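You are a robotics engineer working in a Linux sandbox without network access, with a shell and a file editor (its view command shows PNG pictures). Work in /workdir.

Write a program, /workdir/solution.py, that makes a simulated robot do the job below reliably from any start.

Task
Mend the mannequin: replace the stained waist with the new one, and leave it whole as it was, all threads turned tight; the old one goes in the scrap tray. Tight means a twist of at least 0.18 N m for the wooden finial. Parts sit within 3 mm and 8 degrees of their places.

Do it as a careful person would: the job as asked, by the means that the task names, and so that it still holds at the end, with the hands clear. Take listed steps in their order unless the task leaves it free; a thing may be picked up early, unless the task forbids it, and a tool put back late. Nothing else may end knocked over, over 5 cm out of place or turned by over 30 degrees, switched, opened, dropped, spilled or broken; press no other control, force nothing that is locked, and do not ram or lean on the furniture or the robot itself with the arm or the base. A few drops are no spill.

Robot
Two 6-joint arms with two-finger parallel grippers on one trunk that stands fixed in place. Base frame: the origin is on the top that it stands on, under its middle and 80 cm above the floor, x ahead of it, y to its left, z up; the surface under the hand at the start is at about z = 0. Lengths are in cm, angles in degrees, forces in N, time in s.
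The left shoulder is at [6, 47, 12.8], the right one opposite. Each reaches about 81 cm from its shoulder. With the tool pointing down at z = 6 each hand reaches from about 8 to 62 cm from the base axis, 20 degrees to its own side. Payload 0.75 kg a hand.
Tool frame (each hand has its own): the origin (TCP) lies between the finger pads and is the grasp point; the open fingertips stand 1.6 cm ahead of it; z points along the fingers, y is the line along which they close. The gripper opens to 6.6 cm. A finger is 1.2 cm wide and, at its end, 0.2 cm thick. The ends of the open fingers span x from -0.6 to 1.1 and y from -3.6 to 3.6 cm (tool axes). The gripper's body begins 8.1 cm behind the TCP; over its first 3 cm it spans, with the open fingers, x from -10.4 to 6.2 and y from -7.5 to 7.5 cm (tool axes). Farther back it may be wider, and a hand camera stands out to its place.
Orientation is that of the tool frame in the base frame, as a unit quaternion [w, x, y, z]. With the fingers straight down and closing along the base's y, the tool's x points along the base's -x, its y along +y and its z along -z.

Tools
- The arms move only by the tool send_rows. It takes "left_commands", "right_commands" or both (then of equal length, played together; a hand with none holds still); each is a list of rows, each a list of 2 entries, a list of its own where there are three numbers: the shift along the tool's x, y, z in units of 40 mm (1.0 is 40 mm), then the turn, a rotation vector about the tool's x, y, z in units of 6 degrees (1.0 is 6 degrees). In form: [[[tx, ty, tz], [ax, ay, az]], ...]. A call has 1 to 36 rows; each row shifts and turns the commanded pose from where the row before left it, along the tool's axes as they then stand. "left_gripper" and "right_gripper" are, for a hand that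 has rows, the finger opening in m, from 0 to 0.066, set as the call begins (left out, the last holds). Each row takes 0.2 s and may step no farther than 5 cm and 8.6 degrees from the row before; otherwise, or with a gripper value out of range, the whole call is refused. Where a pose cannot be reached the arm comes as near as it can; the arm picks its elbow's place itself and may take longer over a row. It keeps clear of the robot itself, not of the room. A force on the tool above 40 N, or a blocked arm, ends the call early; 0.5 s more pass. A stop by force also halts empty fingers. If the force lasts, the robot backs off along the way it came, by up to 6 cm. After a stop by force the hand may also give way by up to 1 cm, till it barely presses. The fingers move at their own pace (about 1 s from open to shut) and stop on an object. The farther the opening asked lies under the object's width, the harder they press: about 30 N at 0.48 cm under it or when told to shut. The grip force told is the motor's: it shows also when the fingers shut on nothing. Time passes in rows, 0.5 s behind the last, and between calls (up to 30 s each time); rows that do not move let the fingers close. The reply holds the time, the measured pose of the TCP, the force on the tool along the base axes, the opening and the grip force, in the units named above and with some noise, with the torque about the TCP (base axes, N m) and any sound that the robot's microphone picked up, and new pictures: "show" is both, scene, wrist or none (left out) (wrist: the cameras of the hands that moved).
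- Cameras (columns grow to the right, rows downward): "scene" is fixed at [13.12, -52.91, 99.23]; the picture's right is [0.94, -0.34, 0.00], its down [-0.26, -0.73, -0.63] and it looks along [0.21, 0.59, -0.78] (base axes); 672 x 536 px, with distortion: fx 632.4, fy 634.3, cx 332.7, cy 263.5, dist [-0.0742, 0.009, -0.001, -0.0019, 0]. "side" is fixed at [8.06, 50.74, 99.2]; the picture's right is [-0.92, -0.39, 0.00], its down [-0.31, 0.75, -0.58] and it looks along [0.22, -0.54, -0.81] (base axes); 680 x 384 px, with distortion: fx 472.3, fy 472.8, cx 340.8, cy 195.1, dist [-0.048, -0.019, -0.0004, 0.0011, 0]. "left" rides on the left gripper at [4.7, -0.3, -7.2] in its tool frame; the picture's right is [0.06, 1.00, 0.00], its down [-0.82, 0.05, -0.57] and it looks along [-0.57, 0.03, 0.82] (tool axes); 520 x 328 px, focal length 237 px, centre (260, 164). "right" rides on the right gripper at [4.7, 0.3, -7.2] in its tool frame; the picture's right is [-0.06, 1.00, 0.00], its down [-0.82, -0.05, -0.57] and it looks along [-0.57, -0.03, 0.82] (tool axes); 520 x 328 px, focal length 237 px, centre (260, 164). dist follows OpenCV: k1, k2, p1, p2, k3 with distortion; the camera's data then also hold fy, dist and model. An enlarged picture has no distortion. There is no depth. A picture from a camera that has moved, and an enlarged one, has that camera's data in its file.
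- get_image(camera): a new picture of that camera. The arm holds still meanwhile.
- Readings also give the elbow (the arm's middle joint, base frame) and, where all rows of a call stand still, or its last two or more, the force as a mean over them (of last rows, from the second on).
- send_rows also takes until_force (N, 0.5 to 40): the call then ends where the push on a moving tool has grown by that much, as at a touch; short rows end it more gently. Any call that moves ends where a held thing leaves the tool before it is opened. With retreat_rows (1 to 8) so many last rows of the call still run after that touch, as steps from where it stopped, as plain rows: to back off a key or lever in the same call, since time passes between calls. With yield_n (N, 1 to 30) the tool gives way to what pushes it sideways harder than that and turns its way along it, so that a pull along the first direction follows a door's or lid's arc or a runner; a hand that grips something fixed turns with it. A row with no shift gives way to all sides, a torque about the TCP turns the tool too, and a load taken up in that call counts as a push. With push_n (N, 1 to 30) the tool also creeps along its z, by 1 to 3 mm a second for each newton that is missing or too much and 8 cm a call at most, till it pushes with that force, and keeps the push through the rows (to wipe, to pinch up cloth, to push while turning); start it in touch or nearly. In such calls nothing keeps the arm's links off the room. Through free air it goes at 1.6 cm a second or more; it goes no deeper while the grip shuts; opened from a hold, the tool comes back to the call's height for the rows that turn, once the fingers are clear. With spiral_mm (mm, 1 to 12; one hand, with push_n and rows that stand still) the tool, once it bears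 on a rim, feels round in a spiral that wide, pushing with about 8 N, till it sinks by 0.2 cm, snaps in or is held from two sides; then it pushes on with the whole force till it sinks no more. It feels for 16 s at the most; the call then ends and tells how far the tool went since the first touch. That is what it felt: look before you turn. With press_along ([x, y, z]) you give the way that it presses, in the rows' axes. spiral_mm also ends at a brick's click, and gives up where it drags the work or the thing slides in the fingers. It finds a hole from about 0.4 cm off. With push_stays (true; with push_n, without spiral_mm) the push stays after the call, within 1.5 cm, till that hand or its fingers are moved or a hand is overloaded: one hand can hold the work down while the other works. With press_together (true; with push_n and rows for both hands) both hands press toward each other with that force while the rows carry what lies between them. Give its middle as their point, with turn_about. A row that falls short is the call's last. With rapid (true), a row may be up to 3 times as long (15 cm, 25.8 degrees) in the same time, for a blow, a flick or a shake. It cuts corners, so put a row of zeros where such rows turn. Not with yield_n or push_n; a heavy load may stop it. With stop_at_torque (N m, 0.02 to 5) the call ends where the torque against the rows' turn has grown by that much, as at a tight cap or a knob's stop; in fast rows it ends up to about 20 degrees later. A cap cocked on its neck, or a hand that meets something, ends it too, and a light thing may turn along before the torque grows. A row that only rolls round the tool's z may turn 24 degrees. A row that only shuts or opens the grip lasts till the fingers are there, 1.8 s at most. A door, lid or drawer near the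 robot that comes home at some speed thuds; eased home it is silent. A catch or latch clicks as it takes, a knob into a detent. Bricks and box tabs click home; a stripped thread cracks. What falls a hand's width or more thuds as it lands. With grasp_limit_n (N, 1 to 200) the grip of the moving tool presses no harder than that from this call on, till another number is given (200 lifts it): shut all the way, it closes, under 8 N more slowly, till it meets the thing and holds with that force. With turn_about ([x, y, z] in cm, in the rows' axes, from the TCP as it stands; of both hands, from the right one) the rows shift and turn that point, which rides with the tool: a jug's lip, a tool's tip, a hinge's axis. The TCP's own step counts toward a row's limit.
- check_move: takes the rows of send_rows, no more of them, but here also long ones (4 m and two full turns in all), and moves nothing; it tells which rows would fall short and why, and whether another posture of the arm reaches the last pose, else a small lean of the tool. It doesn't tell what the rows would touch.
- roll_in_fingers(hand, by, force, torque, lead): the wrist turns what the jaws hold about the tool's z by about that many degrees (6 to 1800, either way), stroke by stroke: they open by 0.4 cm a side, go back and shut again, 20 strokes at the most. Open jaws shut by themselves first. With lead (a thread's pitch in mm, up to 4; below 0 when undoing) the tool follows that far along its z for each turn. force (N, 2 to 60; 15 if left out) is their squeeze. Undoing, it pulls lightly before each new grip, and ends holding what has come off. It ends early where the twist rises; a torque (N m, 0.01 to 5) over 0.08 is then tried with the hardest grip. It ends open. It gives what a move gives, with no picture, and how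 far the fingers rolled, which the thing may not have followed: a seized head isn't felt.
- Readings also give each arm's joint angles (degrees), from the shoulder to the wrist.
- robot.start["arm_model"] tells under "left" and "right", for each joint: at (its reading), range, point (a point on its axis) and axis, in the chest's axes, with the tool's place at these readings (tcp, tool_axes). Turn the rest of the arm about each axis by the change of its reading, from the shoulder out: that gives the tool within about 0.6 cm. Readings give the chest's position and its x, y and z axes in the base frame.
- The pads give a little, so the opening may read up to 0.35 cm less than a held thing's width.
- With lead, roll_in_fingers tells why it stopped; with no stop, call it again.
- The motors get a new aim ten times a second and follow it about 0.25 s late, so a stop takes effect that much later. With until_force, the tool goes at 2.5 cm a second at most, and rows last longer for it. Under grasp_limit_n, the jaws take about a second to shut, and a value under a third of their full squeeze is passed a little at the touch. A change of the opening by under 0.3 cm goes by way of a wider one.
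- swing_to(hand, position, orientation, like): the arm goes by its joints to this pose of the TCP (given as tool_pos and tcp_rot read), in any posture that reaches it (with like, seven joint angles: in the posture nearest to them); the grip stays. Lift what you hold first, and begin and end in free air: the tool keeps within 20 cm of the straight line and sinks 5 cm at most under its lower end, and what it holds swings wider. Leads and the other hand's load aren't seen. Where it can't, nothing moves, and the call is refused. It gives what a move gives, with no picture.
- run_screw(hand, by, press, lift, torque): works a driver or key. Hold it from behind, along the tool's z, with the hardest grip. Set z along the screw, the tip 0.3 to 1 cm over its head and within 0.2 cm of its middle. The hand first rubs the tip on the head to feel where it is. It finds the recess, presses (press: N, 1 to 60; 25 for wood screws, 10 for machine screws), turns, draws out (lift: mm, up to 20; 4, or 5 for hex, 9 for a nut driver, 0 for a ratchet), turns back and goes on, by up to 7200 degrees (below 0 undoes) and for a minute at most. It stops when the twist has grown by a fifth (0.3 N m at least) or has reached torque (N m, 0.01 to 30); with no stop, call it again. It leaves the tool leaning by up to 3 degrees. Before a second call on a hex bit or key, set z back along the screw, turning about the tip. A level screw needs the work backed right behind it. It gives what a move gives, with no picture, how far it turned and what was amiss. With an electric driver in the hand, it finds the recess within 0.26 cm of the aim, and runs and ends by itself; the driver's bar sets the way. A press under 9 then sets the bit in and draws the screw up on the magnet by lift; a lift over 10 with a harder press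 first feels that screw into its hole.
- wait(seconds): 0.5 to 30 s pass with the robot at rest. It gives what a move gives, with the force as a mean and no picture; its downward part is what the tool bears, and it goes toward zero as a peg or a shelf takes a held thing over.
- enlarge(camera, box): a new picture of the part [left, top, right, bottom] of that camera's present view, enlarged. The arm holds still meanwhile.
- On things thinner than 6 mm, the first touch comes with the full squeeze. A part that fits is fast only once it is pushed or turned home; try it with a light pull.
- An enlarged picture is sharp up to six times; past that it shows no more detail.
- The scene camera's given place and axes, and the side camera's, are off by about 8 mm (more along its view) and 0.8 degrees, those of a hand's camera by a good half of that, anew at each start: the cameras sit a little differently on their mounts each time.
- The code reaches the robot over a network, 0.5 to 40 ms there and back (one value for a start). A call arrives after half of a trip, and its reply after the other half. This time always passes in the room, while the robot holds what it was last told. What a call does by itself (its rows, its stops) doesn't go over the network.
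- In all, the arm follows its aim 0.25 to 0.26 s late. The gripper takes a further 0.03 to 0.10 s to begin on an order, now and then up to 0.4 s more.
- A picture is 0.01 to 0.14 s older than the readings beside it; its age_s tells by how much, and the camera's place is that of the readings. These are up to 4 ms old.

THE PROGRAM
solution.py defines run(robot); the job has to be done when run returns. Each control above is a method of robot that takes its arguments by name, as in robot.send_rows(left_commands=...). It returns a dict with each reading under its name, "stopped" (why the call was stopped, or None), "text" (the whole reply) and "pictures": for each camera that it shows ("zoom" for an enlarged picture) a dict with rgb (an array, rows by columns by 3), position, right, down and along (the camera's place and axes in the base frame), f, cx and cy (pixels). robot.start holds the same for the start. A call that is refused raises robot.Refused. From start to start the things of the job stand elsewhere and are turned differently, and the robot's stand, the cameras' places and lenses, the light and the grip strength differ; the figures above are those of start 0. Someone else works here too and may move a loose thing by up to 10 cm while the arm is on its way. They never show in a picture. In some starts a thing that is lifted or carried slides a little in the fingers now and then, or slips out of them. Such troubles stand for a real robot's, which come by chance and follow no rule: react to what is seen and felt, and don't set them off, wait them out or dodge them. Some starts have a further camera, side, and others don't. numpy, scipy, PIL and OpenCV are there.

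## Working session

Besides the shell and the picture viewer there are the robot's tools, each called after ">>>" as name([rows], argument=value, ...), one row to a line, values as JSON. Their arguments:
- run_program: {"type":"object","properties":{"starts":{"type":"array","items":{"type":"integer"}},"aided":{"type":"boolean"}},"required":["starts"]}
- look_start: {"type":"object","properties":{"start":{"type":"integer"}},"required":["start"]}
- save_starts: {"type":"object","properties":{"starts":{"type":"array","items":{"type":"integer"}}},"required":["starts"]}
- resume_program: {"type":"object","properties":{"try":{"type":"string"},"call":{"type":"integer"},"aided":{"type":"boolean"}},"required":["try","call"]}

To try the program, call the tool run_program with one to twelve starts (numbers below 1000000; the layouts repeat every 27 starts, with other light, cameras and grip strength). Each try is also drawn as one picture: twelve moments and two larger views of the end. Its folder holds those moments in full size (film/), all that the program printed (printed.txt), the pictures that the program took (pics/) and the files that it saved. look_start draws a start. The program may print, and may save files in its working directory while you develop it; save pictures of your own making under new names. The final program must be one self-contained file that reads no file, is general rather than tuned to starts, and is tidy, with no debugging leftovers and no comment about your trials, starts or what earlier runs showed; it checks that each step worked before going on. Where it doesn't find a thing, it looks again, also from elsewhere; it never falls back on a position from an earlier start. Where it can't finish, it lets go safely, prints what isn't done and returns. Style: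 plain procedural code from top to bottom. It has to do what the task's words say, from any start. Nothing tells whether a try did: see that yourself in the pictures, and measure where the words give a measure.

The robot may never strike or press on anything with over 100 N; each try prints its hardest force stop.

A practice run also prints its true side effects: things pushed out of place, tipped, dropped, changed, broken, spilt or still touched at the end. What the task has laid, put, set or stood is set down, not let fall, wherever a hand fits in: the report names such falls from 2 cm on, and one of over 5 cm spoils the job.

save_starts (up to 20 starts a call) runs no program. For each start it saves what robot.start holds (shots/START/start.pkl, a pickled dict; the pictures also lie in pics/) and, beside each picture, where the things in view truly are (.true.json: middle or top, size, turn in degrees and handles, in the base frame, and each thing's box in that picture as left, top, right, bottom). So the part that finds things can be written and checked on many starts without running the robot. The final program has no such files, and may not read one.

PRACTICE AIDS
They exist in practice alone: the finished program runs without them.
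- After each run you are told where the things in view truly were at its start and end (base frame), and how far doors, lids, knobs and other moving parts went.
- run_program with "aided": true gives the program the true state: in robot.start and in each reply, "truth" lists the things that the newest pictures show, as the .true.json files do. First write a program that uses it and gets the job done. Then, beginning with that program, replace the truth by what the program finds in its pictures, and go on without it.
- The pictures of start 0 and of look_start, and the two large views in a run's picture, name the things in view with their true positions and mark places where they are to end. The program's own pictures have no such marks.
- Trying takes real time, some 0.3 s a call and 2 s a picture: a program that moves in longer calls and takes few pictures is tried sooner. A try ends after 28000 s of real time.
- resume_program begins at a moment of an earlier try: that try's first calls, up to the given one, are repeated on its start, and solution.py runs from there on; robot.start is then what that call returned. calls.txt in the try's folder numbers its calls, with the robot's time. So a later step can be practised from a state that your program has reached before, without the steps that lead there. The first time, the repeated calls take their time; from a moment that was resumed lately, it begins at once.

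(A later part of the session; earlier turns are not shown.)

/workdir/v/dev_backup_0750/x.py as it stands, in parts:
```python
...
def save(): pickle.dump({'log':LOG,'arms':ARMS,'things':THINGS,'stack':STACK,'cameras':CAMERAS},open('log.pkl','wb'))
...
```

>>> run_program(starts=[193,196,198,199,200,201,202,203,204,205,206,207])

```text
start 193: the program ran to its end; ended at 1411 s after 731 calls; force stops 0; side effects: none; picture: runs/036_start193/film.png
truly, at the start (base frame, cm): mannequin stand middle [21.6, 6.8, 13.0], turned -82.0 degrees; hip section middle [21.6, 6.8, 7.8], turned -82.0 degrees; waist middle [39.9, 12.0, 2.0], turned 174.0 degrees; bust section middle [21.3, 6.8, 17.3], turned -82.0 degrees; shoulder section middle [21.6, 6.8, 21.2], turned -82.0 degrees; neck section middle [21.6, 6.8, 23.7], turned -82.0 degrees; wooden finial middle [21.6, 6.8, 26.5], turned -82.0 degrees; stained waist middle [21.6, 6.8, 12.8], turned -82.0 degrees; scrap tray top [36.0, 28.0, 0.4], turned -90.0 degrees; green tape measure middle [25.6, -51.0, 0.2], its own corners [[21.7, -44.7, 0.0], [27.1, -41.8, 0.0], [25.3, -42.3, 0.0], [19.9, -45.3, 0.0]], 97% lying open; yellow tailor chalk middle [37.6, -46.2, 0.4], turned -70.0 degrees; pattern weight middle [38.0, -58.0, 2.0], turned -90.0 degrees; pattern weight middle [40.0, -66.5, 2.0], turned -90.0 degrees; scrap tray middle [36.0, 28.0, 1.5], turned -90.0 degrees; pattern weight middle [51.0, -65.0, 2.0], turned -90.0 degrees
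truly, at the end (base frame, cm): mannequin stand middle [21.5, 6.8, 13.0], turned -83.0 degrees; hip section middle [21.5, 6.8, 7.8], turned -83.0 degrees; waist middle [21.5, 6.8, 12.8], turned -83.0 degrees; bust section middle [21.3, 6.8, 17.3], turned -84.0 degrees; shoulder section middle [21.5, 6.8, 21.2], turned -83.0 degrees; neck section middle [21.5, 6.8, 23.7], turned -84.0 degrees; wooden finial middle [21.5, 6.8, 26.5], turned 49.0 degrees; stained waist middle [36.6, 28.4, 2.4], turned 30.0 degrees; scrap tray top [36.0, 28.0, 0.4], turned -90.0 degrees; curved ruler middle [47.7, 52.6, 0.1], turned -97.0 degrees; pattern weight middle [51.0, -65.0, 2.0], turned -90.0 degrees; pattern weight middle [40.0, -66.5, 2.0], turned -90.0 degrees; yellow tailor chalk middle [37.6, -46.2, 0.4], turned -70.0 degrees; green tape measure middle [25.6, -51.0, 0.2], its own corners [[21.7, -44.7, 0.0], [27.1, -41.8, 0.0], [25.3, -42.3, 0.0], [19.9, -45.3, 0.0]], 97% lying open; scrap tray middle [36.0, 28.0, 1.5], turned -90.0 degrees
The mannequin is mended.

start 196: the program ran to its end; ended at 1337 s after 710 calls; force stops 0; side effects: none; picture: runs/036_start196/film.png
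truly, at the start (base frame, cm): mannequin stand middle [32.0, 1.0, 13.0], turned -90.0 degrees; hip section middle [32.0, 1.0, 7.8], turned -90.0 degrees; waist middle [23.4, -12.1, 2.0], turned -10.0 degrees; bust section middle [31.8, 1.0, 17.3], turned -90.0 degrees; shoulder section middle [32.0, 1.0, 21.2], turned -90.0 degrees; neck section middle [32.0, 1.0, 23.7], turned -90.0 degrees; wooden finial middle [32.0, 1.0, 26.5], turned -90.0 degrees; stained waist middle [32.0, 1.0, 12.8], turned -90.0 degrees; scrap tray top [36.0, 23.0, 0.4], turned -90.0 degrees; yellow tailor chalk middle [37.6, -51.2, 0.4], turned -70.0 degrees; green tape measure middle [25.6, -56.0, 0.2], its own corners [[21.7, -49.7, 0.0], [27.1, -46.8, 0.0], [25.3, -47.3, 0.0], [19.9, -50.3, 0.0]], 97% lying open; curved ruler middle [47.7, 47.6, 0.1], turned -97.0 degrees; pattern weight middle [38.0, -63.0, 2.0], turned -90.0 degrees; scrap tray middle [36.0, 23.0, 1.5], turned -90.0 degrees; pattern weight middle [40.0, -71.5, 2.0], turned -90.0 degrees; spare part board middle [36.7, -19.1, 0.7], turned -91.0 degrees
truly, at the end (base frame, cm): mannequin stand middle [32.0, 1.0, 13.0], turned -90.0 degrees; hip section middle [32.0, 1.1, 7.8], turned -90.0 degrees; waist middle [32.0, 1.0, 12.8], turned -90.0 degrees; bust section middle [31.8, 1.1, 17.3], turned -91.0 degrees; shoulder section middle [32.0, 1.0, 21.2], turned -90.0 degrees; neck section middle [32.0, 1.0, 23.7], turned -90.0 degrees; wooden finial middle [32.0, 1.0, 26.5], turned -41.0 degrees; stained waist middle [36.4, 23.2, 2.4], turned 0.0 degrees; scrap tray top [36.1, 23.0, 0.4], turned -90.0 degrees; curved ruler middle [47.7, 47.6, 0.1], turned -97.0 degrees; pattern weight middle [38.0, -63.0, 2.0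], turned -90.0 degrees; pattern weight middle [51.0, -70.0, 2.0], turned -90.0 degrees; yellow tailor chalk middle [37.6, -51.2, 0.4], turned -70.0 degrees; pattern weight middle [40.0, -71.5, 2.0], turned -90.0 degrees; green tape measure middle [25.6, -56.0, 0.2], its own corners [[21.7, -49.7, 0.0], [27.1, -46.8, 0.0], [25.3, -47.3, 0.0], [19.9, -50.3, 0.0]], 97% lying open; scrap tray middle [36.1, 23.0, 1.5], turned -90.0 degrees
The mannequin is mended.

start 198: the program ran to its end; ended at 1372 s after 724 calls; force stops 0; side effects: none; picture: runs/036_start198/film.png
truly, at the start (base frame, cm): mannequin stand middle [22.2, -4.6, 13.0], turned -95.0 degrees; hip section middle [22.2, -4.6, 7.8], turned -95.0 degrees; waist middle [37.1, -12.0, 2.0], turned -84.0 degrees; bust section middle [22.0, -4.6, 17.3], turned -95.0 degrees; shoulder section middle [22.2, -4.6, 21.2], turned -95.0 degrees; neck section middle [22.2, -4.6, 23.7], turned -95.0 degrees; wooden finial middle [22.2, -4.6, 26.5], turned -95.0 degrees; stained waist middle [22.2, -4.6, 12.8], turned -95.0 degrees; scrap tray top [34.9, 17.4, 0.4], turned -90.0 degrees; yellow tailor chalk middle [37.6, -56.2, 0.4], turned -70.0 degrees; green tape measure middle [25.6, -61.0, 0.2], its own corners [[21.7, -54.7, 0.0], [27.1, -51.8, 0.0], [25.3, -52.3, 0.0], [19.9, -55.3, 0.0]], 97% lying open; curved ruler middle [47.7, 42.6, 0.1], turned -97.0 degrees; pattern weight middle [38.0, -68.0, 2.0], turned -90.0 degrees; spare part board middle [35.5, -24.8, 0.7], turned -83.0 degrees; scrap tray middle [34.9, 17.4, 1.5], turned -90.0 degrees; pattern weight middle [40.0, -76.5, 2.0], turned -90.0 degrees
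truly, at the end (base frame, cm): mannequin stand middle [22.2, -4.5, 13.0], turned -95.0 degrees; hip section middle [22.2, -4.5, 7.8], turned -95.0 degrees; waist middle [22.2, -4.5, 12.8], turned -95.0 degrees; bust section middle [22.0, -4.5, 17.3], turned -95.0 degrees; shoulder section middle [22.2, -4.5, 21.2], turned -95.0 degrees; neck section middle [22.2, -4.6, 23.7], turned -95.0 degrees; wooden finial middle [22.2, -4.5, 26.5], turned 79.0 degrees; stained waist middle [35.1, 17.6, 2.4], turned 0.0 degrees; scrap tray top [35.0, 17.3, 0.4], turned -90.0 degrees; yellow tailor chalk middle [37.6, -56.2, 0.4], turned -70.0 degrees; pattern weight middle [38.0, -68.0, 2.0], turned -90.0 degrees; curved ruler middle [47.7, 42.6, 0.1], turned -97.0 degrees; pattern weight middle [51.0, -75.0, 2.0], turned -90.0 degrees; pattern weight middle [40.0, -76.5, 2.0], turned -90.0 degrees; green tape measure middle [25.6, -61.0, 0.2], its own corners [[21.7, -54.7, 0.0], [27.1, -51.8, 0.0], [25.3, -52.3, 0.0], [19.9, -55.3, 0.0]], 97% lying open; spare part board middle [35.5, -24.8, 0.7], turned -83.0 degrees
The mannequin is mended.

start 199: the program ran to its end; ended at 1360 s after 703 calls; force stops 0; side effects: none; picture: runs/036_start199/film.png
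truly, at the start (base frame, cm): mannequin stand middle [31.4, 5.6, 13.0], turned -87.0 degrees; hip section middle [31.4, 5.6, 7.8], turned -87.0 degrees; waist middle [34.8, -17.3, 2.9], turned 79.0 degrees; bust section middle [31.2, 5.5, 17.3], turned -87.0 degrees; shoulder section middle [31.4, 5.6, 21.2], turned -87.0 degrees; neck section middle [31.4, 5.6, 23.7], turned -87.0 degrees; wooden finial middle [31.4, 5.6, 26.5], turned -87.0 degrees; stained waist middle [31.4, 5.6, 12.8], turned -87.0 degrees; scrap tray top [36.0, 28.0, 0.4], turned -90.0 degrees; green tape measure middle [25.6, -51.0, 0.2], its own corners [[21.7, -44.7, 0.0], [27.1, -41.8, 0.0], [25.3, -42.3, 0.0], [19.9, -45.3, 0.0]], 97% lying open; yellow tailor chalk middle [37.6, -46.2, 0.4], turned -70.0 degrees; pattern weight middle [38.0, -58.0, 2.0], turned -90.0 degrees; curved ruler middle [47.7, 52.6, 0.1], turned -97.0 degrees; scrap tray middle [36.0, 28.0, 1.5], turned -90.0 degrees; pattern weight middle [40.0, -66.5, 2.0], turned -90.0 degrees; pattern weight middle [51.0, -65.0, 2.0], turned -90.0 degrees
truly, at the end (base frame, cm): mannequin stand middle [31.4, 5.5, 13.0], turned -88.0 degrees; hip section middle [31.4, 5.6, 7.8], turned -88.0 degrees; waist middle [31.4, 5.5, 12.8], turned -87.0 degrees; bust section middle [31.1, 5.5, 17.3], turned -88.0 degrees; shoulder section middle [31.4, 5.5, 21.2], turned -88.0 degrees; neck section middle [31.4, 5.5, 23.7], turned -88.0 degrees; wooden finial middle [31.4, 5.5, 26.5], turned 56.0 degrees; stained waist middle [36.4, 28.6, 2.4], turned 30.0 degrees; scrap tray top [36.1, 27.9, 0.4], turned -90.0 degrees; curved ruler middle [47.7, 52.6, 0.1], turned -97.0 degrees; pattern weight middle [51.0, -65.0, 2.0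], turned -90.0 degrees; pattern weight middle [38.0, -58.0, 2.0], turned -90.0 degrees; pattern weight middle [40.0, -66.5, 2.0], turned -90.0 degrees; yellow tailor chalk middle [37.6, -46.2, 0.4], turned -70.0 degrees; green tape measure middle [25.6, -51.0, 0.2], its own corners [[21.7, -44.7, 0.0], [27.1, -41.8, 0.0], [25.3, -42.3, 0.0], [19.9, -45.3, 0.0]], 97% lying open; scrap tray middle [36.1, 27.9, 1.5], turned -90.0 degrees
The mannequin is mended.

start 200: the program ran to its end; ended at 1429 s after 766 calls; force stops 0; side effects: none; picture: runs/036_start200/film.png
truly, at the start (base frame, cm): mannequin stand middle [22.0, 4.3, 13.0], turned -63.0 degrees; hip section middle [22.0, 4.3, 7.8], turned -63.0 degrees; waist middle [41.0, 3.6, 2.0], turned -61.0 degrees; bust section middle [21.8, 4.2, 17.3], turned -63.0 degrees; shoulder section middle [22.0, 4.3, 21.2], turned -63.0 degrees; neck section middle [22.0, 4.3, 23.7], turned -63.0 degrees; wooden finial middle [22.0, 4.3, 26.5], turned -63.0 degrees; stained waist middle [22.0, 4.3, 12.8], turned -63.0 degrees; scrap tray top [36.0, 23.0, 0.4], turned -90.0 degrees; yellow tailor chalk middle [37.6, -51.2, 0.4], turned -70.0 degrees; green tape measure middle [25.6, -56.0, 0.2], its own corners [[21.7, -49.7, 0.0], [27.1, -46.8, 0.0], [25.3, -47.3, 0.0], [19.9, -50.3, 0.0]], 97% lying open; curved ruler middle [47.7, 47.6, 0.1], turned -97.0 degrees; pattern weight middle [38.0, -63.0, 2.0], turned -90.0 degrees; scrap tray middle [36.0, 23.0, 1.5], turned -90.0 degrees; pattern weight middle [40.0, -71.5, 2.0], turned -90.0 degrees; spare part board middle [35.2, -19.6, 0.7], turned -88.0 degrees
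truly, at the end (base frame, cm): mannequin stand middle [22.1, 4.3, 13.0], turned -63.0 degrees; hip section middle [22.0, 4.3, 7.8], turned -63.0 degrees; waist middle [22.1, 4.3, 12.8], turned -63.0 degrees; bust section middle [21.8, 4.2, 17.3], turned -64.0 degrees; shoulder section middle [22.1, 4.3, 21.2], turned -64.0 degrees; neck section middle [22.1, 4.3, 23.7], turned -64.0 degrees; wooden finial middle [22.1, 4.3, 26.5], turned 119.0 degrees; stained waist middle [36.6, 23.2, 2.4], turned 89.0 degrees; scrap tray top [36.0, 23.0, 0.4], turned -90.0 degrees; curved ruler middle [47.7, 47.6, 0.1], turned -97.0 degrees; pattern weight middle [38.0, -63.0, 2.0], turned -90.0 degrees; yellow tailor chalk middle [37.6, -51.2, 0.4], turned -70.0 degrees; pattern weight middle [51.0, -70.0, 2.0], turned -90.0 degrees; pattern weight middle [40.0, -71.5, 2.0], turned -90.0 degrees; green tape measure middle [25.6, -56.0, 0.2], its own corners [[21.7, -49.7, 0.0], [27.1, -46.8, 0.0], [25.3, -47.3, 0.0], [19.9, -50.3, 0.0]], 97% lying open; scrap tray middle [36.0, 23.0, 1.5], turned -90.0 degrees
The mannequin is mended.

start 201: the program ran to its end; ended at 1263 s after 671 calls; force stops 0; side effects: none; picture: runs/036_start201/film.png
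truly, at the start (base frame, cm): mannequin stand middle [29.7, 0.3, 13.0], turned -90.0 degrees; hip section middle [29.7, 0.3, 7.8], turned -90.0 degrees; waist middle [21.9, -20.7, 2.0], turned -78.0 degrees; bust section middle [29.4, 0.3, 17.3], turned -90.0 degrees; shoulder section middle [29.7, 0.3, 21.2], turned -90.0 degrees; neck section middle [29.7, 0.3, 23.7], turned -90.0 degrees; wooden finial middle [29.7, 0.3, 26.5], turned -90.0 degrees; stained waist middle [29.7, 0.3, 12.8], turned -90.0 degrees; scrap tray top [36.0, 23.0, 0.4], turned -90.0 degrees; yellow tailor chalk middle [37.6, -51.2, 0.4], turned -70.0 degrees; green tape measure middle [25.6, -56.0, 0.2], its own corners [[21.7, -49.7, 0.0], [27.1, -46.8, 0.0], [25.3, -47.3, 0.0], [19.9, -50.3, 0.0]], 97% lying open; curved ruler middle [47.7, 47.6, 0.1], turned -97.0 degrees; pattern weight middle [38.0, -63.0, 2.0], turned -90.0 degrees; scrap tray middle [36.0, 23.0, 1.5], turned -90.0 degrees; pattern weight middle [40.0, -71.5, 2.0], turned -90.0 degrees; spare part board middle [37.2, -18.8, 0.7], turned -88.0 degrees
truly, at the end (base frame, cm): mannequin stand middle [29.7, 0.4, 13.0], turned -90.0 degrees; hip section middle [29.7, 0.4, 7.8], turned -90.0 degrees; waist middle [29.7, 0.4, 12.8], turned -90.0 degrees; bust section middle [29.5, 0.3, 17.3], turned -90.0 degrees; shoulder section middle [29.7, 0.3, 21.2], turned -90.0 degrees; neck section middle [29.7, 0.3, 23.7], turned -91.0 degrees; wooden finial middle [29.7, 0.4, 26.5], turned 39.0 degrees; stained waist middle [36.3, 23.2, 2.4], turned 30.0 degrees; scrap tray top [36.1, 22.9, 0.4], turned -90.0 degrees; curved ruler middle [47.7, 47.6, 0.1], turned -97.0 degrees; pattern weight middle [38.0, -63.0, 2.0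], turned -90.0 degrees; yellow tailor chalk middle [37.6, -51.2, 0.4], turned -70.0 degrees; pattern weight middle [51.0, -70.0, 2.0], turned -90.0 degrees; pattern weight middle [40.0, -71.5, 2.0], turned -90.0 degrees; green tape measure middle [25.6, -56.0, 0.2], its own corners [[21.7, -49.7, 0.0], [27.1, -46.8, 0.0], [25.3, -47.3, 0.0], [19.9, -50.3, 0.0]], 97% lying open; scrap tray middle [36.1, 22.9, 1.5], turned -90.0 degrees
The mannequin is mended.

start 202: the program ran to its end; ended at 1313 s after 676 calls; force stops 0; side effects: none; picture: runs/036_start202/film.png
truly, at the start (base frame, cm): mannequin stand middle [21.8, 9.5, 13.0], turned -92.0 degrees; hip section middle [21.8, 9.5, 7.8], turned -92.0 degrees; waist middle [45.3, -11.1, 2.0], turned 136.0 degrees; bust section middle [21.6, 9.5, 17.3], turned -92.0 degrees; shoulder section middle [21.8, 9.5, 21.2], turned -92.0 degrees; neck section middle [21.8, 9.5, 23.7], turned -92.0 degrees; wooden finial middle [21.8, 9.5, 26.5], turned -92.0 degrees; stained waist middle [21.8, 9.5, 12.8], turned -92.0 degrees; scrap tray top [36.0, 28.0, 0.4], turned -90.0 degrees; green tape measure middle [25.6, -51.0, 0.2], its own corners [[21.7, -44.7, 0.0], [27.1, -41.8, 0.0], [25.3, -42.3, 0.0], [19.9, -45.3, 0.0]], 97% lying open; yellow tailor chalk middle [37.6, -46.2, 0.4], turned -70.0 degrees; pattern weight middle [38.0, -58.0, 2.0], turned -90.0 degrees; pattern weight middle [40.0, -66.5, 2.0], turned -90.0 degrees; scrap tray middle [36.0, 28.0, 1.5], turned -90.0 degrees; pattern weight middle [51.0, -65.0, 2.0], turned -90.0 degrees
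truly, at the end (base frame, cm): mannequin stand middle [21.8, 9.5, 13.0], turned -92.0 degrees; hip section middle [21.8, 9.6, 7.8], turned -93.0 degrees; waist middle [21.8, 9.5, 12.8], turned -93.0 degrees; bust section middle [21.5, 9.5, 17.3], turned -93.0 degrees; shoulder section middle [21.8, 9.5, 21.2], turned -93.0 degrees; neck section middle [21.8, 9.6, 23.7], turned -93.0 degrees; wooden finial middle [21.8, 9.5, 26.5], turned 78.0 degrees; stained waist middle [36.0, 28.4, 2.4], turned 30.0 degrees; scrap tray top [36.1, 28.0, 0.4], turned -90.0 degrees; curved ruler middle [47.7, 52.6, 0.1], turned -97.0 degrees; pattern weight middle [51.0, -65.0, 2.0], turned -90.0 degrees; pattern weight middle [38.0, -58.0, 2.0], turned -90.0 degrees; pattern weight middle [40.0, -66.5, 2.0], turned -90.0 degrees; yellow tailor chalk middle [37.6, -46.2, 0.4], turned -70.0 degrees; green tape measure middle [25.6, -51.0, 0.2], its own corners [[21.7, -44.7, 0.0], [27.1, -41.8, 0.0], [25.3, -42.3, 0.0], [19.9, -45.3, 0.0]], 97% lying open; scrap tray middle [36.1, 28.0, 1.5], turned -90.0 degrees
The mannequin is mended.

start 203: the program ran to its end; ended at 1404 s after 749 calls; force stops 0; side effects: none; picture: runs/036_start203/film.png
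truly, at the start (base frame, cm): mannequin stand middle [32.0, -4.0, 13.0], turned -90.0 degrees; hip section middle [32.0, -4.0, 7.8], turned -90.0 degrees; waist middle [31.3, -15.0, 2.0], turned 0.0 degrees; bust section middle [31.8, -4.0, 17.3], turned -90.0 degrees; shoulder section middle [32.0, -4.0, 21.2], turned -90.0 degrees; neck section middle [32.0, -4.0, 23.7], turned -90.0 degrees; wooden finial middle [32.0, -4.0, 26.5], turned -90.0 degrees; stained waist middle [32.0, -4.0, 12.8], turned -90.0 degrees; scrap tray top [35.3, 17.9, 0.4], turned -91.0 degrees; yellow tailor chalk middle [37.6, -56.2, 0.4], turned -70.0 degrees; curved ruler middle [47.7, 42.6, 0.1], turned -97.0 degrees; green tape measure middle [25.6, -61.0, 0.2], its own corners [[21.7, -54.7, 0.0], [27.1, -51.8, 0.0], [25.3, -52.3, 0.0], [19.9, -55.3, 0.0]], 97% lying open; pattern weight middle [38.0, -68.0, 2.0], turned -90.0 degrees; spare part board middle [36.2, -24.8, 0.7], turned -92.0 degrees; scrap tray middle [35.3, 17.9, 1.5], turned -91.0 degrees; pattern weight middle [40.0, -76.5, 2.0], turned -90.0 degrees
truly, at the end (base frame, cm): mannequin stand middle [32.1, -4.3, 13.0], turned -93.0 degrees; hip section middle [32.1, -4.2, 7.8], turned -94.0 degrees; waist middle [32.1, -4.3, 12.8], turned -92.0 degrees; bust section middle [31.9, -4.2, 17.3], turned -94.0 degrees; shoulder section middle [32.2, -4.2, 21.2], turned -93.0 degrees; neck section middle [32.2, -4.2, 23.7], turned -93.0 degrees; wooden finial middle [32.1, -4.3, 26.5], turned 11.0 degrees; stained waist middle [35.5, 18.1, 2.4], turned -1.0 degrees; scrap tray top [35.3, 17.9, 0.4], turned -91.0 degrees; yellow tailor chalk middle [37.6, -56.2, 0.4], turned -70.0 degrees; pattern weight middle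 [38.0, -68.0, 2.0], turned -90.0 degrees; curved ruler middle [47.7, 42.6, 0.1], turned -97.0 degrees; pattern weight middle [51.0, -75.0, 2.0], turned -90.0 degrees; pattern weight middle [40.0, -76.5, 2.0], turned -90.0 degrees; green tape measure middle [25.6, -61.0, 0.2], its own corners [[21.7, -54.7, 0.0], [27.1, -51.8, 0.0], [25.3, -52.3, 0.0], [19.9, -55.3, 0.0]], 97% lying open; spare part board middle [36.2, -24.8, 0.7], turned -92.0 degrees
The mannequin is mended.

start 204: the program ran to its end; ended at 1308 s after 681 calls; force stops 0; side effects: none; picture: runs/036_start204/film.png
truly, at the start (base frame, cm): mannequin stand middle [22.3, -2.5, 13.0], turned -94.0 degrees; hip section middle [22.3, -2.5, 7.8], turned -94.0 degrees; waist middle [37.1, -7.7, 2.0], turned -66.0 degrees; bust section middle [22.1, -2.5, 17.3], turned -94.0 degrees; shoulder section middle [22.3, -2.5, 21.2], turned -94.0 degrees; neck section middle [22.3, -2.5, 23.7], turned -94.0 degrees; wooden finial middle [22.3, -2.5, 26.5], turned -94.0 degrees; stained waist middle [22.3, -2.5, 12.8], turned -94.0 degrees; scrap tray top [36.0, 18.0, 0.4], turned -90.0 degrees; yellow tailor chalk middle [37.6, -56.2, 0.4], turned -70.0 degrees; green tape measure middle [25.6, -61.0, 0.2], its own corners [[21.7, -54.7, 0.0], [27.1, -51.8, 0.0], [25.3, -52.3, 0.0], [19.9, -55.3, 0.0]], 97% lying open; curved ruler middle [47.7, 42.6, 0.1], turned -97.0 degrees; pattern weight middle [38.0, -68.0, 2.0], turned -90.0 degrees; spare part board middle [36.5, -24.8, 0.7], turned -87.0 degrees; scrap tray middle [36.0, 18.0, 1.5], turned -90.0 degrees; pattern weight middle [40.0, -76.5, 2.0], turned -90.0 degrees
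truly, at the end (base frame, cm): mannequin stand middle [22.4, -2.5, 13.0], turned -94.0 degrees; hip section middle [22.4, -2.5, 7.8], turned -94.0 degrees; waist middle [22.4, -2.5, 12.8], turned -94.0 degrees; bust section middle [22.1, -2.5, 17.3], turned -95.0 degrees; shoulder section middle [22.4, -2.5, 21.2], turned -94.0 degrees; neck section middle [22.4, -2.5, 23.7], turned -94.0 degrees; wooden finial middle [22.4, -2.5, 26.5], turned -133.0 degrees; stained waist middle [36.6, 17.9, 2.4], turned 0.0 degrees; scrap tray top [36.0, 18.0, 0.4], turned -90.0 degrees; yellow tailor chalk middle [37.6, -56.2, 0.4], turned -70.0 degrees; pattern weight middle [38.0, -68.0, 2.0], turned -90.0 degrees; curved ruler middle [47.7, 42.6, 0.1], turned -97.0 degrees; pattern weight middle [51.0, -75.0, 2.0], turned -90.0 degrees; pattern weight middle [40.0, -76.5, 2.0], turned -90.0 degrees; green tape measure middle [25.6, -61.0, 0.2], its own corners [[21.7, -54.7, 0.0], [27.1, -51.8, 0.0], [25.3, -52.3, 0.0], [19.9, -55.3, 0.0]], 97% lying open; spare part board middle [36.5, -24.8, 0.7], turned -87.0 degrees
The mannequin is mended.

start 205: the program ran to its end; ended at 1351 s after 713 calls; force stops 0; side effects: none; picture: runs/036_start205/film.png
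truly, at the start (base frame, cm): mannequin stand middle [29.3, -4.2, 13.0], turned -93.0 degrees; hip section middle [29.3, -4.2, 7.8], turned -93.0 degrees; waist middle [21.9, -19.3, 2.0], turned -68.0 degrees; bust section middle [29.0, -4.2, 17.3], turned -93.0 degrees; shoulder section middle [29.3, -4.2, 21.2], turned -93.0 degrees; neck section middle [29.3, -4.2, 23.7], turned -93.0 degrees; wooden finial middle [29.3, -4.2, 26.5], turned -93.0 degrees; stained waist middle [29.3, -4.2, 12.8], turned -93.0 degrees; scrap tray top [36.0, 18.0, 0.4], turned -90.0 degrees; yellow tailor chalk middle [37.6, -56.2, 0.4], turned -70.0 degrees; curved ruler middle [47.7, 42.6, 0.1], turned -97.0 degrees; green tape measure middle [25.6, -61.0, 0.2], its own corners [[21.7, -54.7, 0.0], [27.1, -51.8, 0.0], [25.3, -52.3, 0.0], [19.9, -55.3, 0.0]], 97% lying open; pattern weight middle [38.0, -68.0, 2.0], turned -90.0 degrees; spare part board middle [36.4, -24.8, 0.7], turned -91.0 degrees; scrap tray middle [36.0, 18.0, 1.5], turned -90.0 degrees; pattern weight middle [40.0, -76.5, 2.0], turned -90.0 degrees
truly, at the end (base frame, cm): mannequin stand middle [29.4, -4.7, 13.0], turned -98.0 degrees; hip section middle [29.4, -4.7, 7.8], turned -98.0 degrees; waist middle [29.4, -4.8, 12.8], turned -99.0 degrees; bust section middle [29.2, -4.7, 17.3], turned -98.0 degrees; shoulder section middle [29.5, -4.7, 21.2], turned -98.0 degrees; neck section middle [29.5, -4.7, 23.7], turned -98.0 degrees; wooden finial middle [29.4, -4.7, 26.5], turned 50.0 degrees; stained waist middle [36.4, 18.4, 2.4], turned 1.0 degrees; scrap tray top [36.1, 17.9, 0.4], turned -90.0 degrees; yellow tailor chalk middle [37.6, -56.2, 0.4], turned -70.0 degrees; pattern weight middle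 [38.0, -68.0, 2.0], turned -90.0 degrees; curved ruler middle [47.7, 42.6, 0.1], turned -97.0 degrees; pattern weight middle [51.0, -75.0, 2.0], turned -90.0 degrees; pattern weight middle [40.0, -76.5, 2.0], turned -90.0 degrees; green tape measure middle [25.6, -61.0, 0.2], its own corners [[21.7, -54.7, 0.0], [27.1, -51.8, 0.0], [25.3, -52.3, 0.0], [19.9, -55.3, 0.0]], 97% lying open; spare part board middle [36.4, -24.8, 0.7], turned -91.0 degrees
The mannequin is mended.

start 206: the program ran to its end; ended at 1554 s after 833 calls; force stops 0; side effects: none; picture: runs/036_start206/film.png
truly, at the start (base frame, cm): mannequin stand middle [32.0, -4.0, 13.0], turned -90.0 degrees; hip section middle [32.0, -4.0, 7.8], turned -90.0 degrees; waist middle [38.9, -22.5, 2.9], turned -67.0 degrees; bust section middle [31.8, -4.0, 17.3], turned -90.0 degrees; shoulder section middle [32.0, -4.0, 21.2], turned -90.0 degrees; neck section middle [32.0, -4.0, 23.7], turned -90.0 degrees; wooden finial middle [32.0, -4.0, 26.5], turned -90.0 degrees; stained waist middle [32.0, -4.0, 12.8], turned -90.0 degrees; scrap tray top [36.9, 17.9, 0.4], turned -89.0 degrees; yellow tailor chalk middle [37.6, -56.2, 0.4], turned -70.0 degrees; green tape measure middle [25.6, -61.0, 0.2], its own corners [[21.7, -54.7, 0.0], [27.1, -51.8, 0.0], [25.3, -52.3, 0.0], [19.9, -55.3, 0.0]], 97% lying open; curved ruler middle [47.7, 42.6, 0.1], turned -97.0 degrees; pattern weight middle [38.0, -68.0, 2.0], turned -90.0 degrees; spare part board middle [37.1, -24.4, 0.7], turned -89.0 degrees; scrap tray middle [36.9, 17.9, 1.5], turned -89.0 degrees; pattern weight middle [40.0, -76.5, 2.0], turned -90.0 degrees
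truly, at the end (base frame, cm): mannequin stand middle [32.0, -4.0, 13.0], turned -90.0 degrees; hip section middle [32.0, -4.0, 7.8], turned -91.0 degrees; waist middle [32.1, -3.9, 12.8], turned -90.0 degrees; bust section middle [31.8, -4.0, 17.3], turned -91.0 degrees; shoulder section middle [32.1, -4.0, 21.2], turned -90.0 degrees; neck section middle [32.1, -3.9, 23.7], turned -90.0 degrees; wooden finial middle [32.0, -4.0, 26.5], turned -118.0 degrees; stained waist middle [36.9, 18.1, 2.4], turned 1.0 degrees; scrap tray top [36.9, 17.9, 0.4], turned -89.0 degrees; yellow tailor chalk middle [37.6, -56.2, 0.4], turned -70.0 degrees; pattern weight middle [38.0, -68.0, 2.0], turned -90.0 degrees; curved ruler middle [47.7, 42.6, 0.1], turned -97.0 degrees; pattern weight middle [51.0, -75.0, 2.0], turned -90.0 degrees; pattern weight middle [40.0, -76.5, 2.0], turned -90.0 degrees; green tape measure middle [25.6, -61.0, 0.2], its own corners [[21.7, -54.7, 0.0], [27.1, -51.8, 0.0], [25.3, -52.3, 0.0], [19.9, -55.3, 0.0]], 97% lying open; spare part board middle [37.1, -24.4, 0.7], turned -89.0 degrees
The mannequin is mended.

start 207: the program ran to its end; ended at 1333 s after 698 calls; force stops 0; side effects: none; picture: runs/036_start207/film.png
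truly, at the start (base frame, cm): mannequin stand middle [21.2, 5.1, 13.0], turned -82.0 degrees; hip section middle [21.2, 5.1, 7.8], turned -82.0 degrees; waist middle [45.5, -7.0, 2.0], turned 38.0 degrees; bust section middle [20.9, 5.1, 17.3], turned -82.0 degrees; shoulder section middle [21.2, 5.1, 21.2], turned -82.0 degrees; neck section middle [21.2, 5.1, 23.7], turned -82.0 degrees; wooden finial middle [21.2, 5.1, 26.5], turned -82.0 degrees; stained waist middle [21.2, 5.1, 12.8], turned -82.0 degrees; scrap tray top [36.0, 23.0, 0.4], turned -90.0 degrees; yellow tailor chalk middle [37.6, -51.2, 0.4], turned -70.0 degrees; green tape measure middle [25.6, -56.0, 0.2], its own corners [[21.7, -49.7, 0.0], [27.1, -46.8, 0.0], [25.3, -47.3, 0.0], [19.9, -50.3, 0.0]], 97% lying open; pattern weight middle [38.0, -63.0, 2.0], turned -90.0 degrees; scrap tray middle [36.0, 23.0, 1.5], turned -90.0 degrees; pattern weight middle [40.0, -71.5, 2.0], turned -90.0 degrees; spare part board middle [35.1, -21.0, 0.7], turned -88.0 degrees; pattern weight middle [51.0, -70.0, 2.0], turned -90.0 degrees
truly, at the end (base frame, cm): mannequin stand middle [21.2, 5.1, 13.0], turned -82.0 degrees; hip section middle [21.2, 5.1, 7.8], turned -82.0 degrees; waist middle [21.3, 5.2, 12.8], turned -82.0 degrees; bust section middle [21.0, 5.1, 17.3], turned -82.0 degrees; shoulder section middle [21.2, 5.2, 21.2], turned -82.0 degrees; neck section middle [21.2, 5.2, 23.7], turned -83.0 degrees; wooden finial middle [21.2, 5.1, 26.5], turned -113.0 degrees; stained waist middle [36.2, 23.5, 2.4], turned -90.0 degrees; scrap tray top [36.0, 23.0, 0.4], turned -90.0 degrees; curved ruler middle [47.7, 47.6, 0.1], turned -97.0 degrees; pattern weight middle [38.0, -63.0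, 2.0], turned -90.0 degrees; pattern weight middle [51.0, -70.0, 2.0], turned -90.0 degrees; yellow tailor chalk middle [37.6, -51.2, 0.4], turned -70.0 degrees; pattern weight middle [40.0, -71.5, 2.0], turned -90.0 degrees; green tape measure middle [25.6, -56.0, 0.2], its own corners [[21.7, -49.7, 0.0], [27.1, -46.8, 0.0], [25.3, -47.3, 0.0], [19.9, -50.3, 0.0]], 97% lying open; scrap tray middle [36.0, 23.0, 1.5], turned -90.0 degrees
The mannequin is mended.
```

View /workdir/runs/036_start205/film.png

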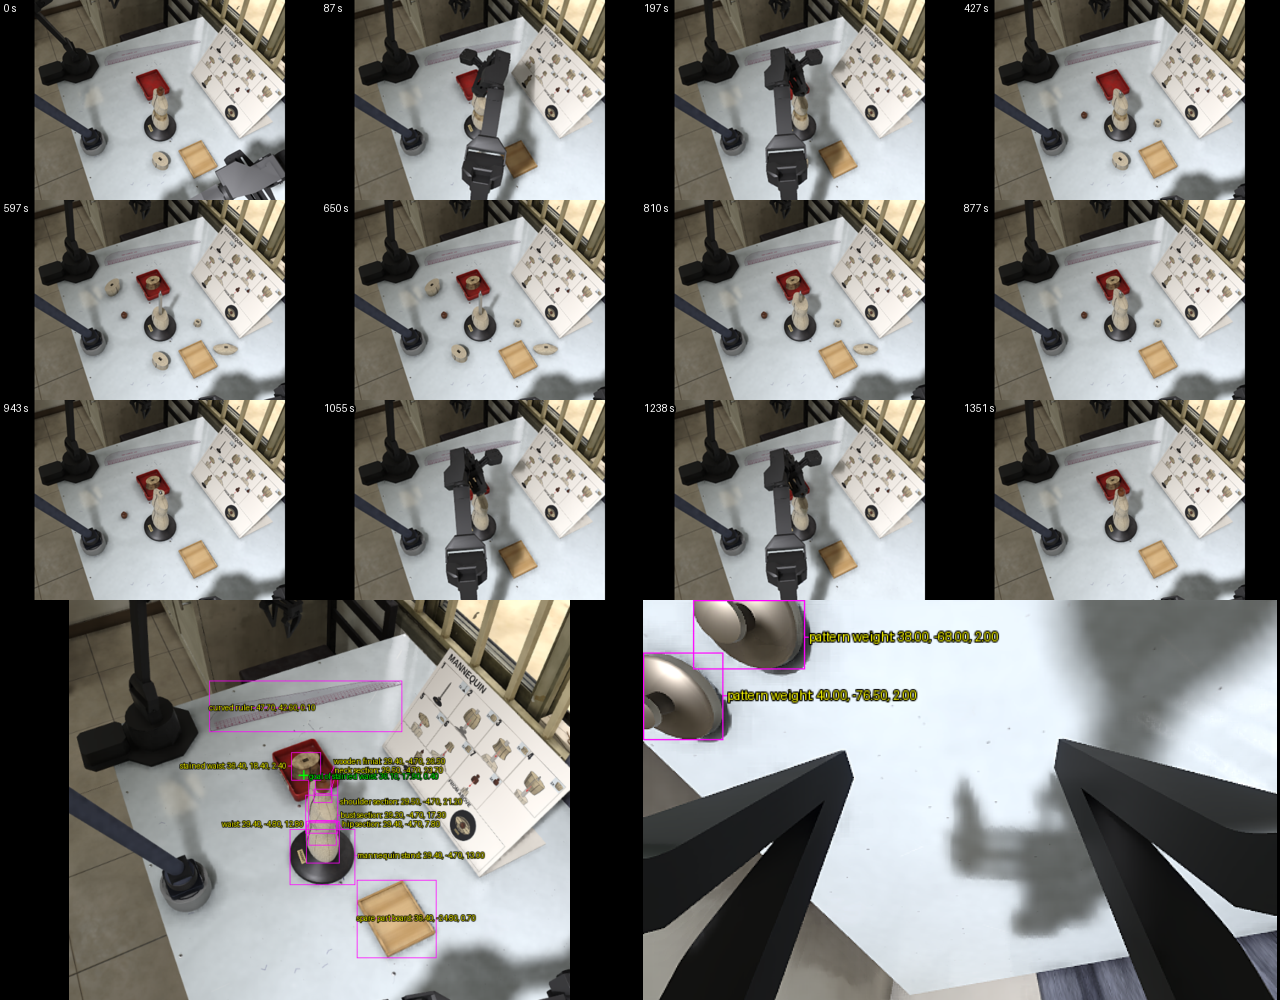

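View /workdir/runs/036_start206/film.png

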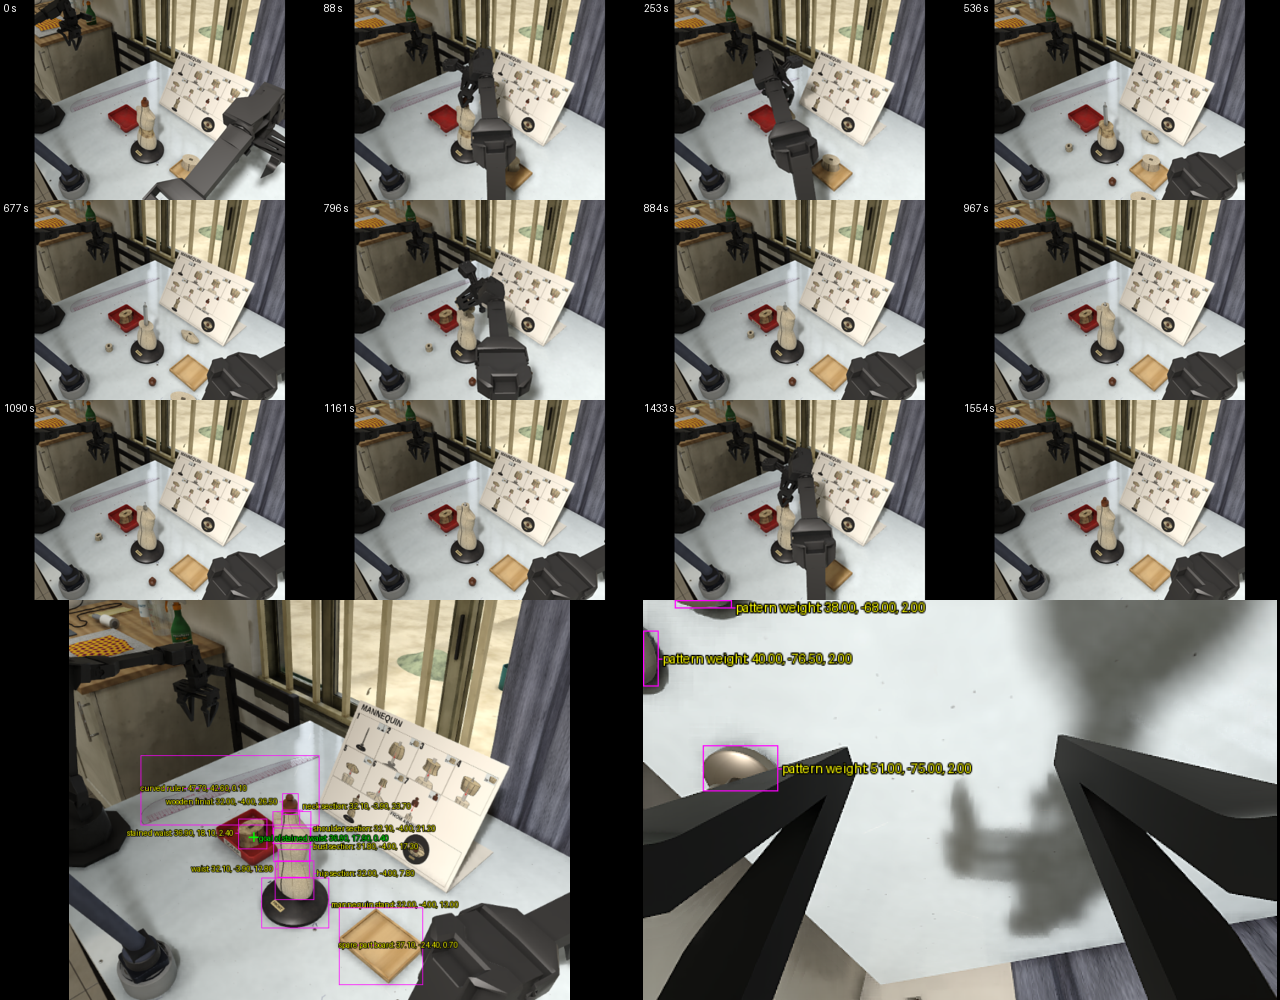

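```bash
cd /workdir; ls runs/036_start206; head -5 runs/036_start206/calls.txt | cut -c1-300; for d in runs/036_start*; do echo "$d $(grep -c -i 'wait' $d/calls.txt) waits; $(grep -c -i -E 'left the tool|thud|crack' $d/calls.txt) slips/sounds"; done; cmp solution.py v/final_036.py && echo same
```

```text
calls.txt
film
film.png
pics
printed.txt
solution.py
1 0.8 s send_rows
2 3.3 s send_rows
3 3.3 s get_image
4 4.2 s send_rows
5 6.7 s send_rows
runs/036_start193 0 waits; 0 slips/sounds
runs/036_start196 0 waits; 0 slips/sounds
runs/036_start198 1 waits; 0 slips/sounds
runs/036_start199 0 waits; 0 slips/sounds
runs/036_start200 0 waits; 0 slips/sounds
runs/036_start201 0 waits; 0 slips/sounds
runs/036_start202 0 waits; 0 slips/sounds
runs/036_start203 1 waits; 0 slips/sounds
runs/036_start204 0 waits; 0 slips/sounds
runs/036_start205 1 waits; 0 slips/sounds
runs/036_start206 1 waits; 0 slips/sounds
runs/036_start207 0 waits; 0 slips/sounds
same
```

```bash
cd /workdir; for s in 198 203 205 206; do echo == $s; grep -n -B8 -A3 ' wait' runs/036_start$s/calls.txt | cut -d- -f2- | tr '\n' ';'; echo; ls runs/036_start$s/pics | wc -l; done; ls runs/036_start198/pics | head -20; ls runs/036_start198/film
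```

```text
== 198
419 757.0 s enlarge;420 757.5 s get_image;421 757.6 s get_image;422 762.8 s send_rows;423 762.8 s get_image;424 764.4 s send_rows;425 766.1 s send_rows;426 766.1 s get_image;427:427 770.0 s wait;428 770.7 s send_rows;429 771.4 s send_rows;430 773.3 s send_rows;
370
== 203
20 39.3 s send_rows;21 39.4 s get_image;22 44.5 s send_rows;23 44.6 s get_image;24 48.4 s send_rows;25 48.4 s get_image;26 52.8 s send_rows;27 52.9 s get_image;28:28 57.1 s wait;29 57.8 s send_rows;30 58.5 s send_rows;31 65.7 s send_rows;
366
== 205
300 596.8 s get_image;301 596.9 s get_image;302 597.0 s get_image;303 597.1 s enlarge;304 598.1 s get_image;305 598.2 s get_image;306 603.6 s send_rows;307 603.6 s get_image;308:308 607.4 s wait;309 608.1 s send_rows;310 608.9 s send_rows;311 610.8 s send_rows;
366
== 206
469 821.5 s enlarge;470 822.2 s get_image;471 822.3 s get_image;472 830.0 s send_rows;473 830.0 s get_image;474 831.6 s send_rows;475 833.4 s send_rows;476 833.4 s get_image;477:477 837.2 s wait;478 837.9 s send_rows;479 839.8 s send_rows;480 840.5 s send_rows;
426
000_left.json
000_left.png
000_right.json
000_right.png
000_scene.json
000_scene.png
000_side.json
000_side.png
003_left.json
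003_left.png
007_right.json
007_right.png
011_scene.json
011_scene.png
012_zoom.json
012_zoom.png
013_scene.json
013_scene.png
014_zoom.json
014_zoom.png
00_0s.png
01_60s.png
02_203s.png
03_379s.png
04_569s.png
05_682s.png
06_814s.png
07_942s.png
08_960s.png
09_1075s.png
10_1330s.png
11_1372s.png
```

```bash
cd /workdir; python3 - <<'E'
import glob
from PIL import Image, ImageDraw
rows=[]
for s,c in ((198,427),(203,28),(205,308),(206,477)):
    fs=sorted(f for f in glob.glob(f'runs/036_start{s}/pics/*.png'))
    num=lambda f:int(f.split('/')[-1].split('_')[0])
    before=[f for f in fs if num(f)<c]
    hands=[f for f in before if 'left' in f or 'right' in f][-2:]
    sc=[f for f in before if 'scene' in f][-1]
    after=[f for f in fs if num(f)>c and 'scene' in f][0]
    rows.append((s,[sc]+hands+[after]))
W,H=420,320
im=Image.new('RGB',(W*4,H*4))
d=ImageDraw.Draw(im)
for r,(s,fs) in enumerate(rows):
    for k,f in enumerate(fs):
        p=Image.open(f).convert('RGB'); p.thumbnail((W,H)); im.paste(p,(k*W,r*H)); d.text((k*W+4,r*H+4),f'{s} '+f.split('/')[-1],fill=(255,255,0))
im.save('v/setbacks036.png')
E
```

```text
(no output)
```

View /workdir/v/setbacks036.png

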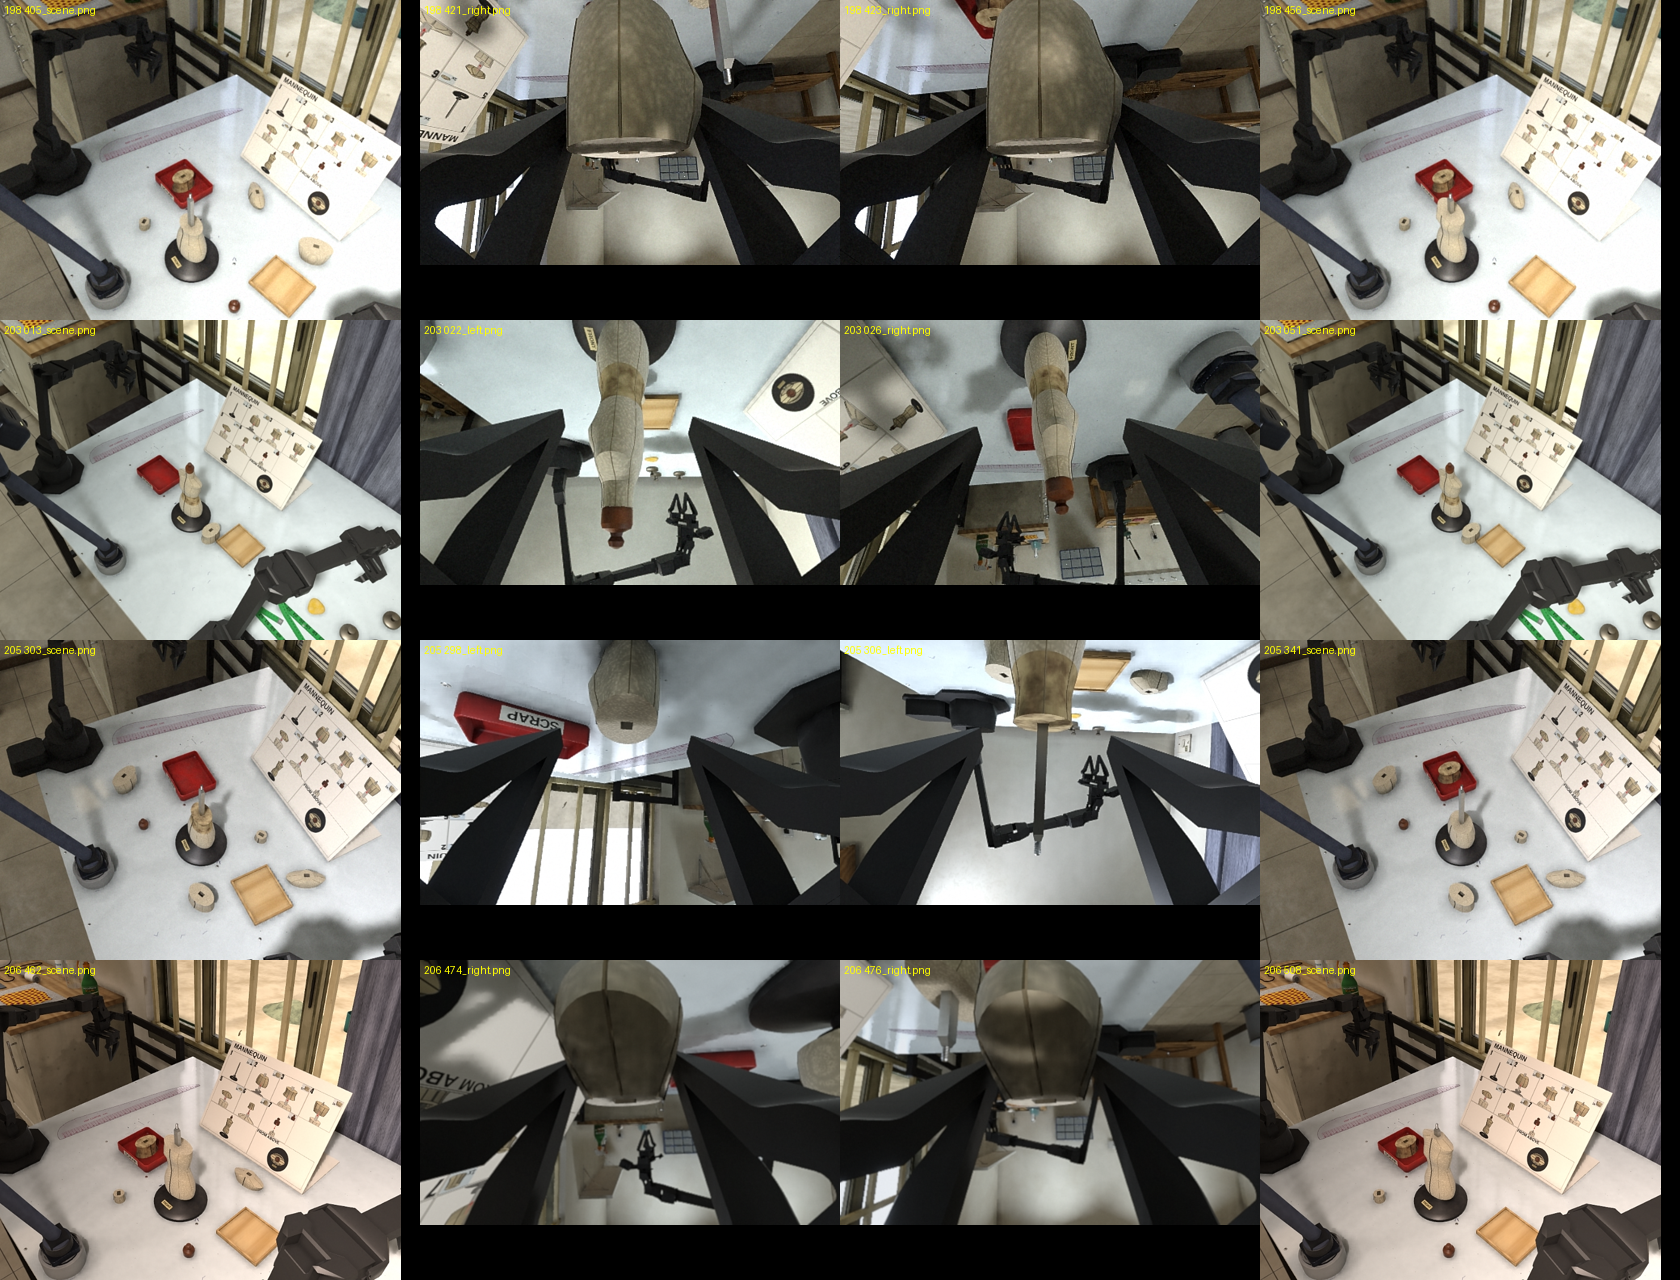

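```bash
cd /workdir; python3 - <<'E'
import glob
from PIL import Image, ImageDraw
rows=[]
for s in (198,203,205,206):
    num=lambda f:int(f.split('/')[-1].split('_')[0])
    fs=sorted((f for f in glob.glob(f'runs/036_start{s}/pics/*.png') if num(f)>0),key=num)
    calls=[l.split() for l in open(f'runs/036_start{s}/calls.txt')]
    pc=[c for c in calls if c[3] in('get_image','enlarge')]
    w=[int(c[0]) for c in calls if c[3]=='wait'][0]
    print(s,len(fs),len(pc),w)
    m=[(int(c[0]),c[1],f) for c,f in zip(pc,fs)]
    before=[x for x in m if x[0]<w]
    hands=[x for x in before if 'left' in x[2] or 'right' in x[2]][-2:]
    sc=[x for x in before if 'scene' in x[2]][-1]
    after=[x for x in m if x[0]>w and 'scene' in x[2]][0]
    rows.append((s,[sc]+hands+[after]))
W,H=420,320
im=Image.new('RGB',(W*4,H*4))
d=ImageDraw.Draw(im)
for r,(s,fs) in enumerate(rows):
    for k,(c,t,f) in enumerate(fs):
        p=Image.open(f).convert('RGB'); p.thumbnail((W,H)); im.paste(p,(k*W,r*H)); d.text((k*W+4,r*H+4),f'{s} call {c} t{t} '+f.split('/')[-1],fill=(255,255,0))
im.save('v/setbacks036b.png')
E
```

```text
198 181 181 427
203 179 179 28
205 179 179 308
206 209 209 477
```

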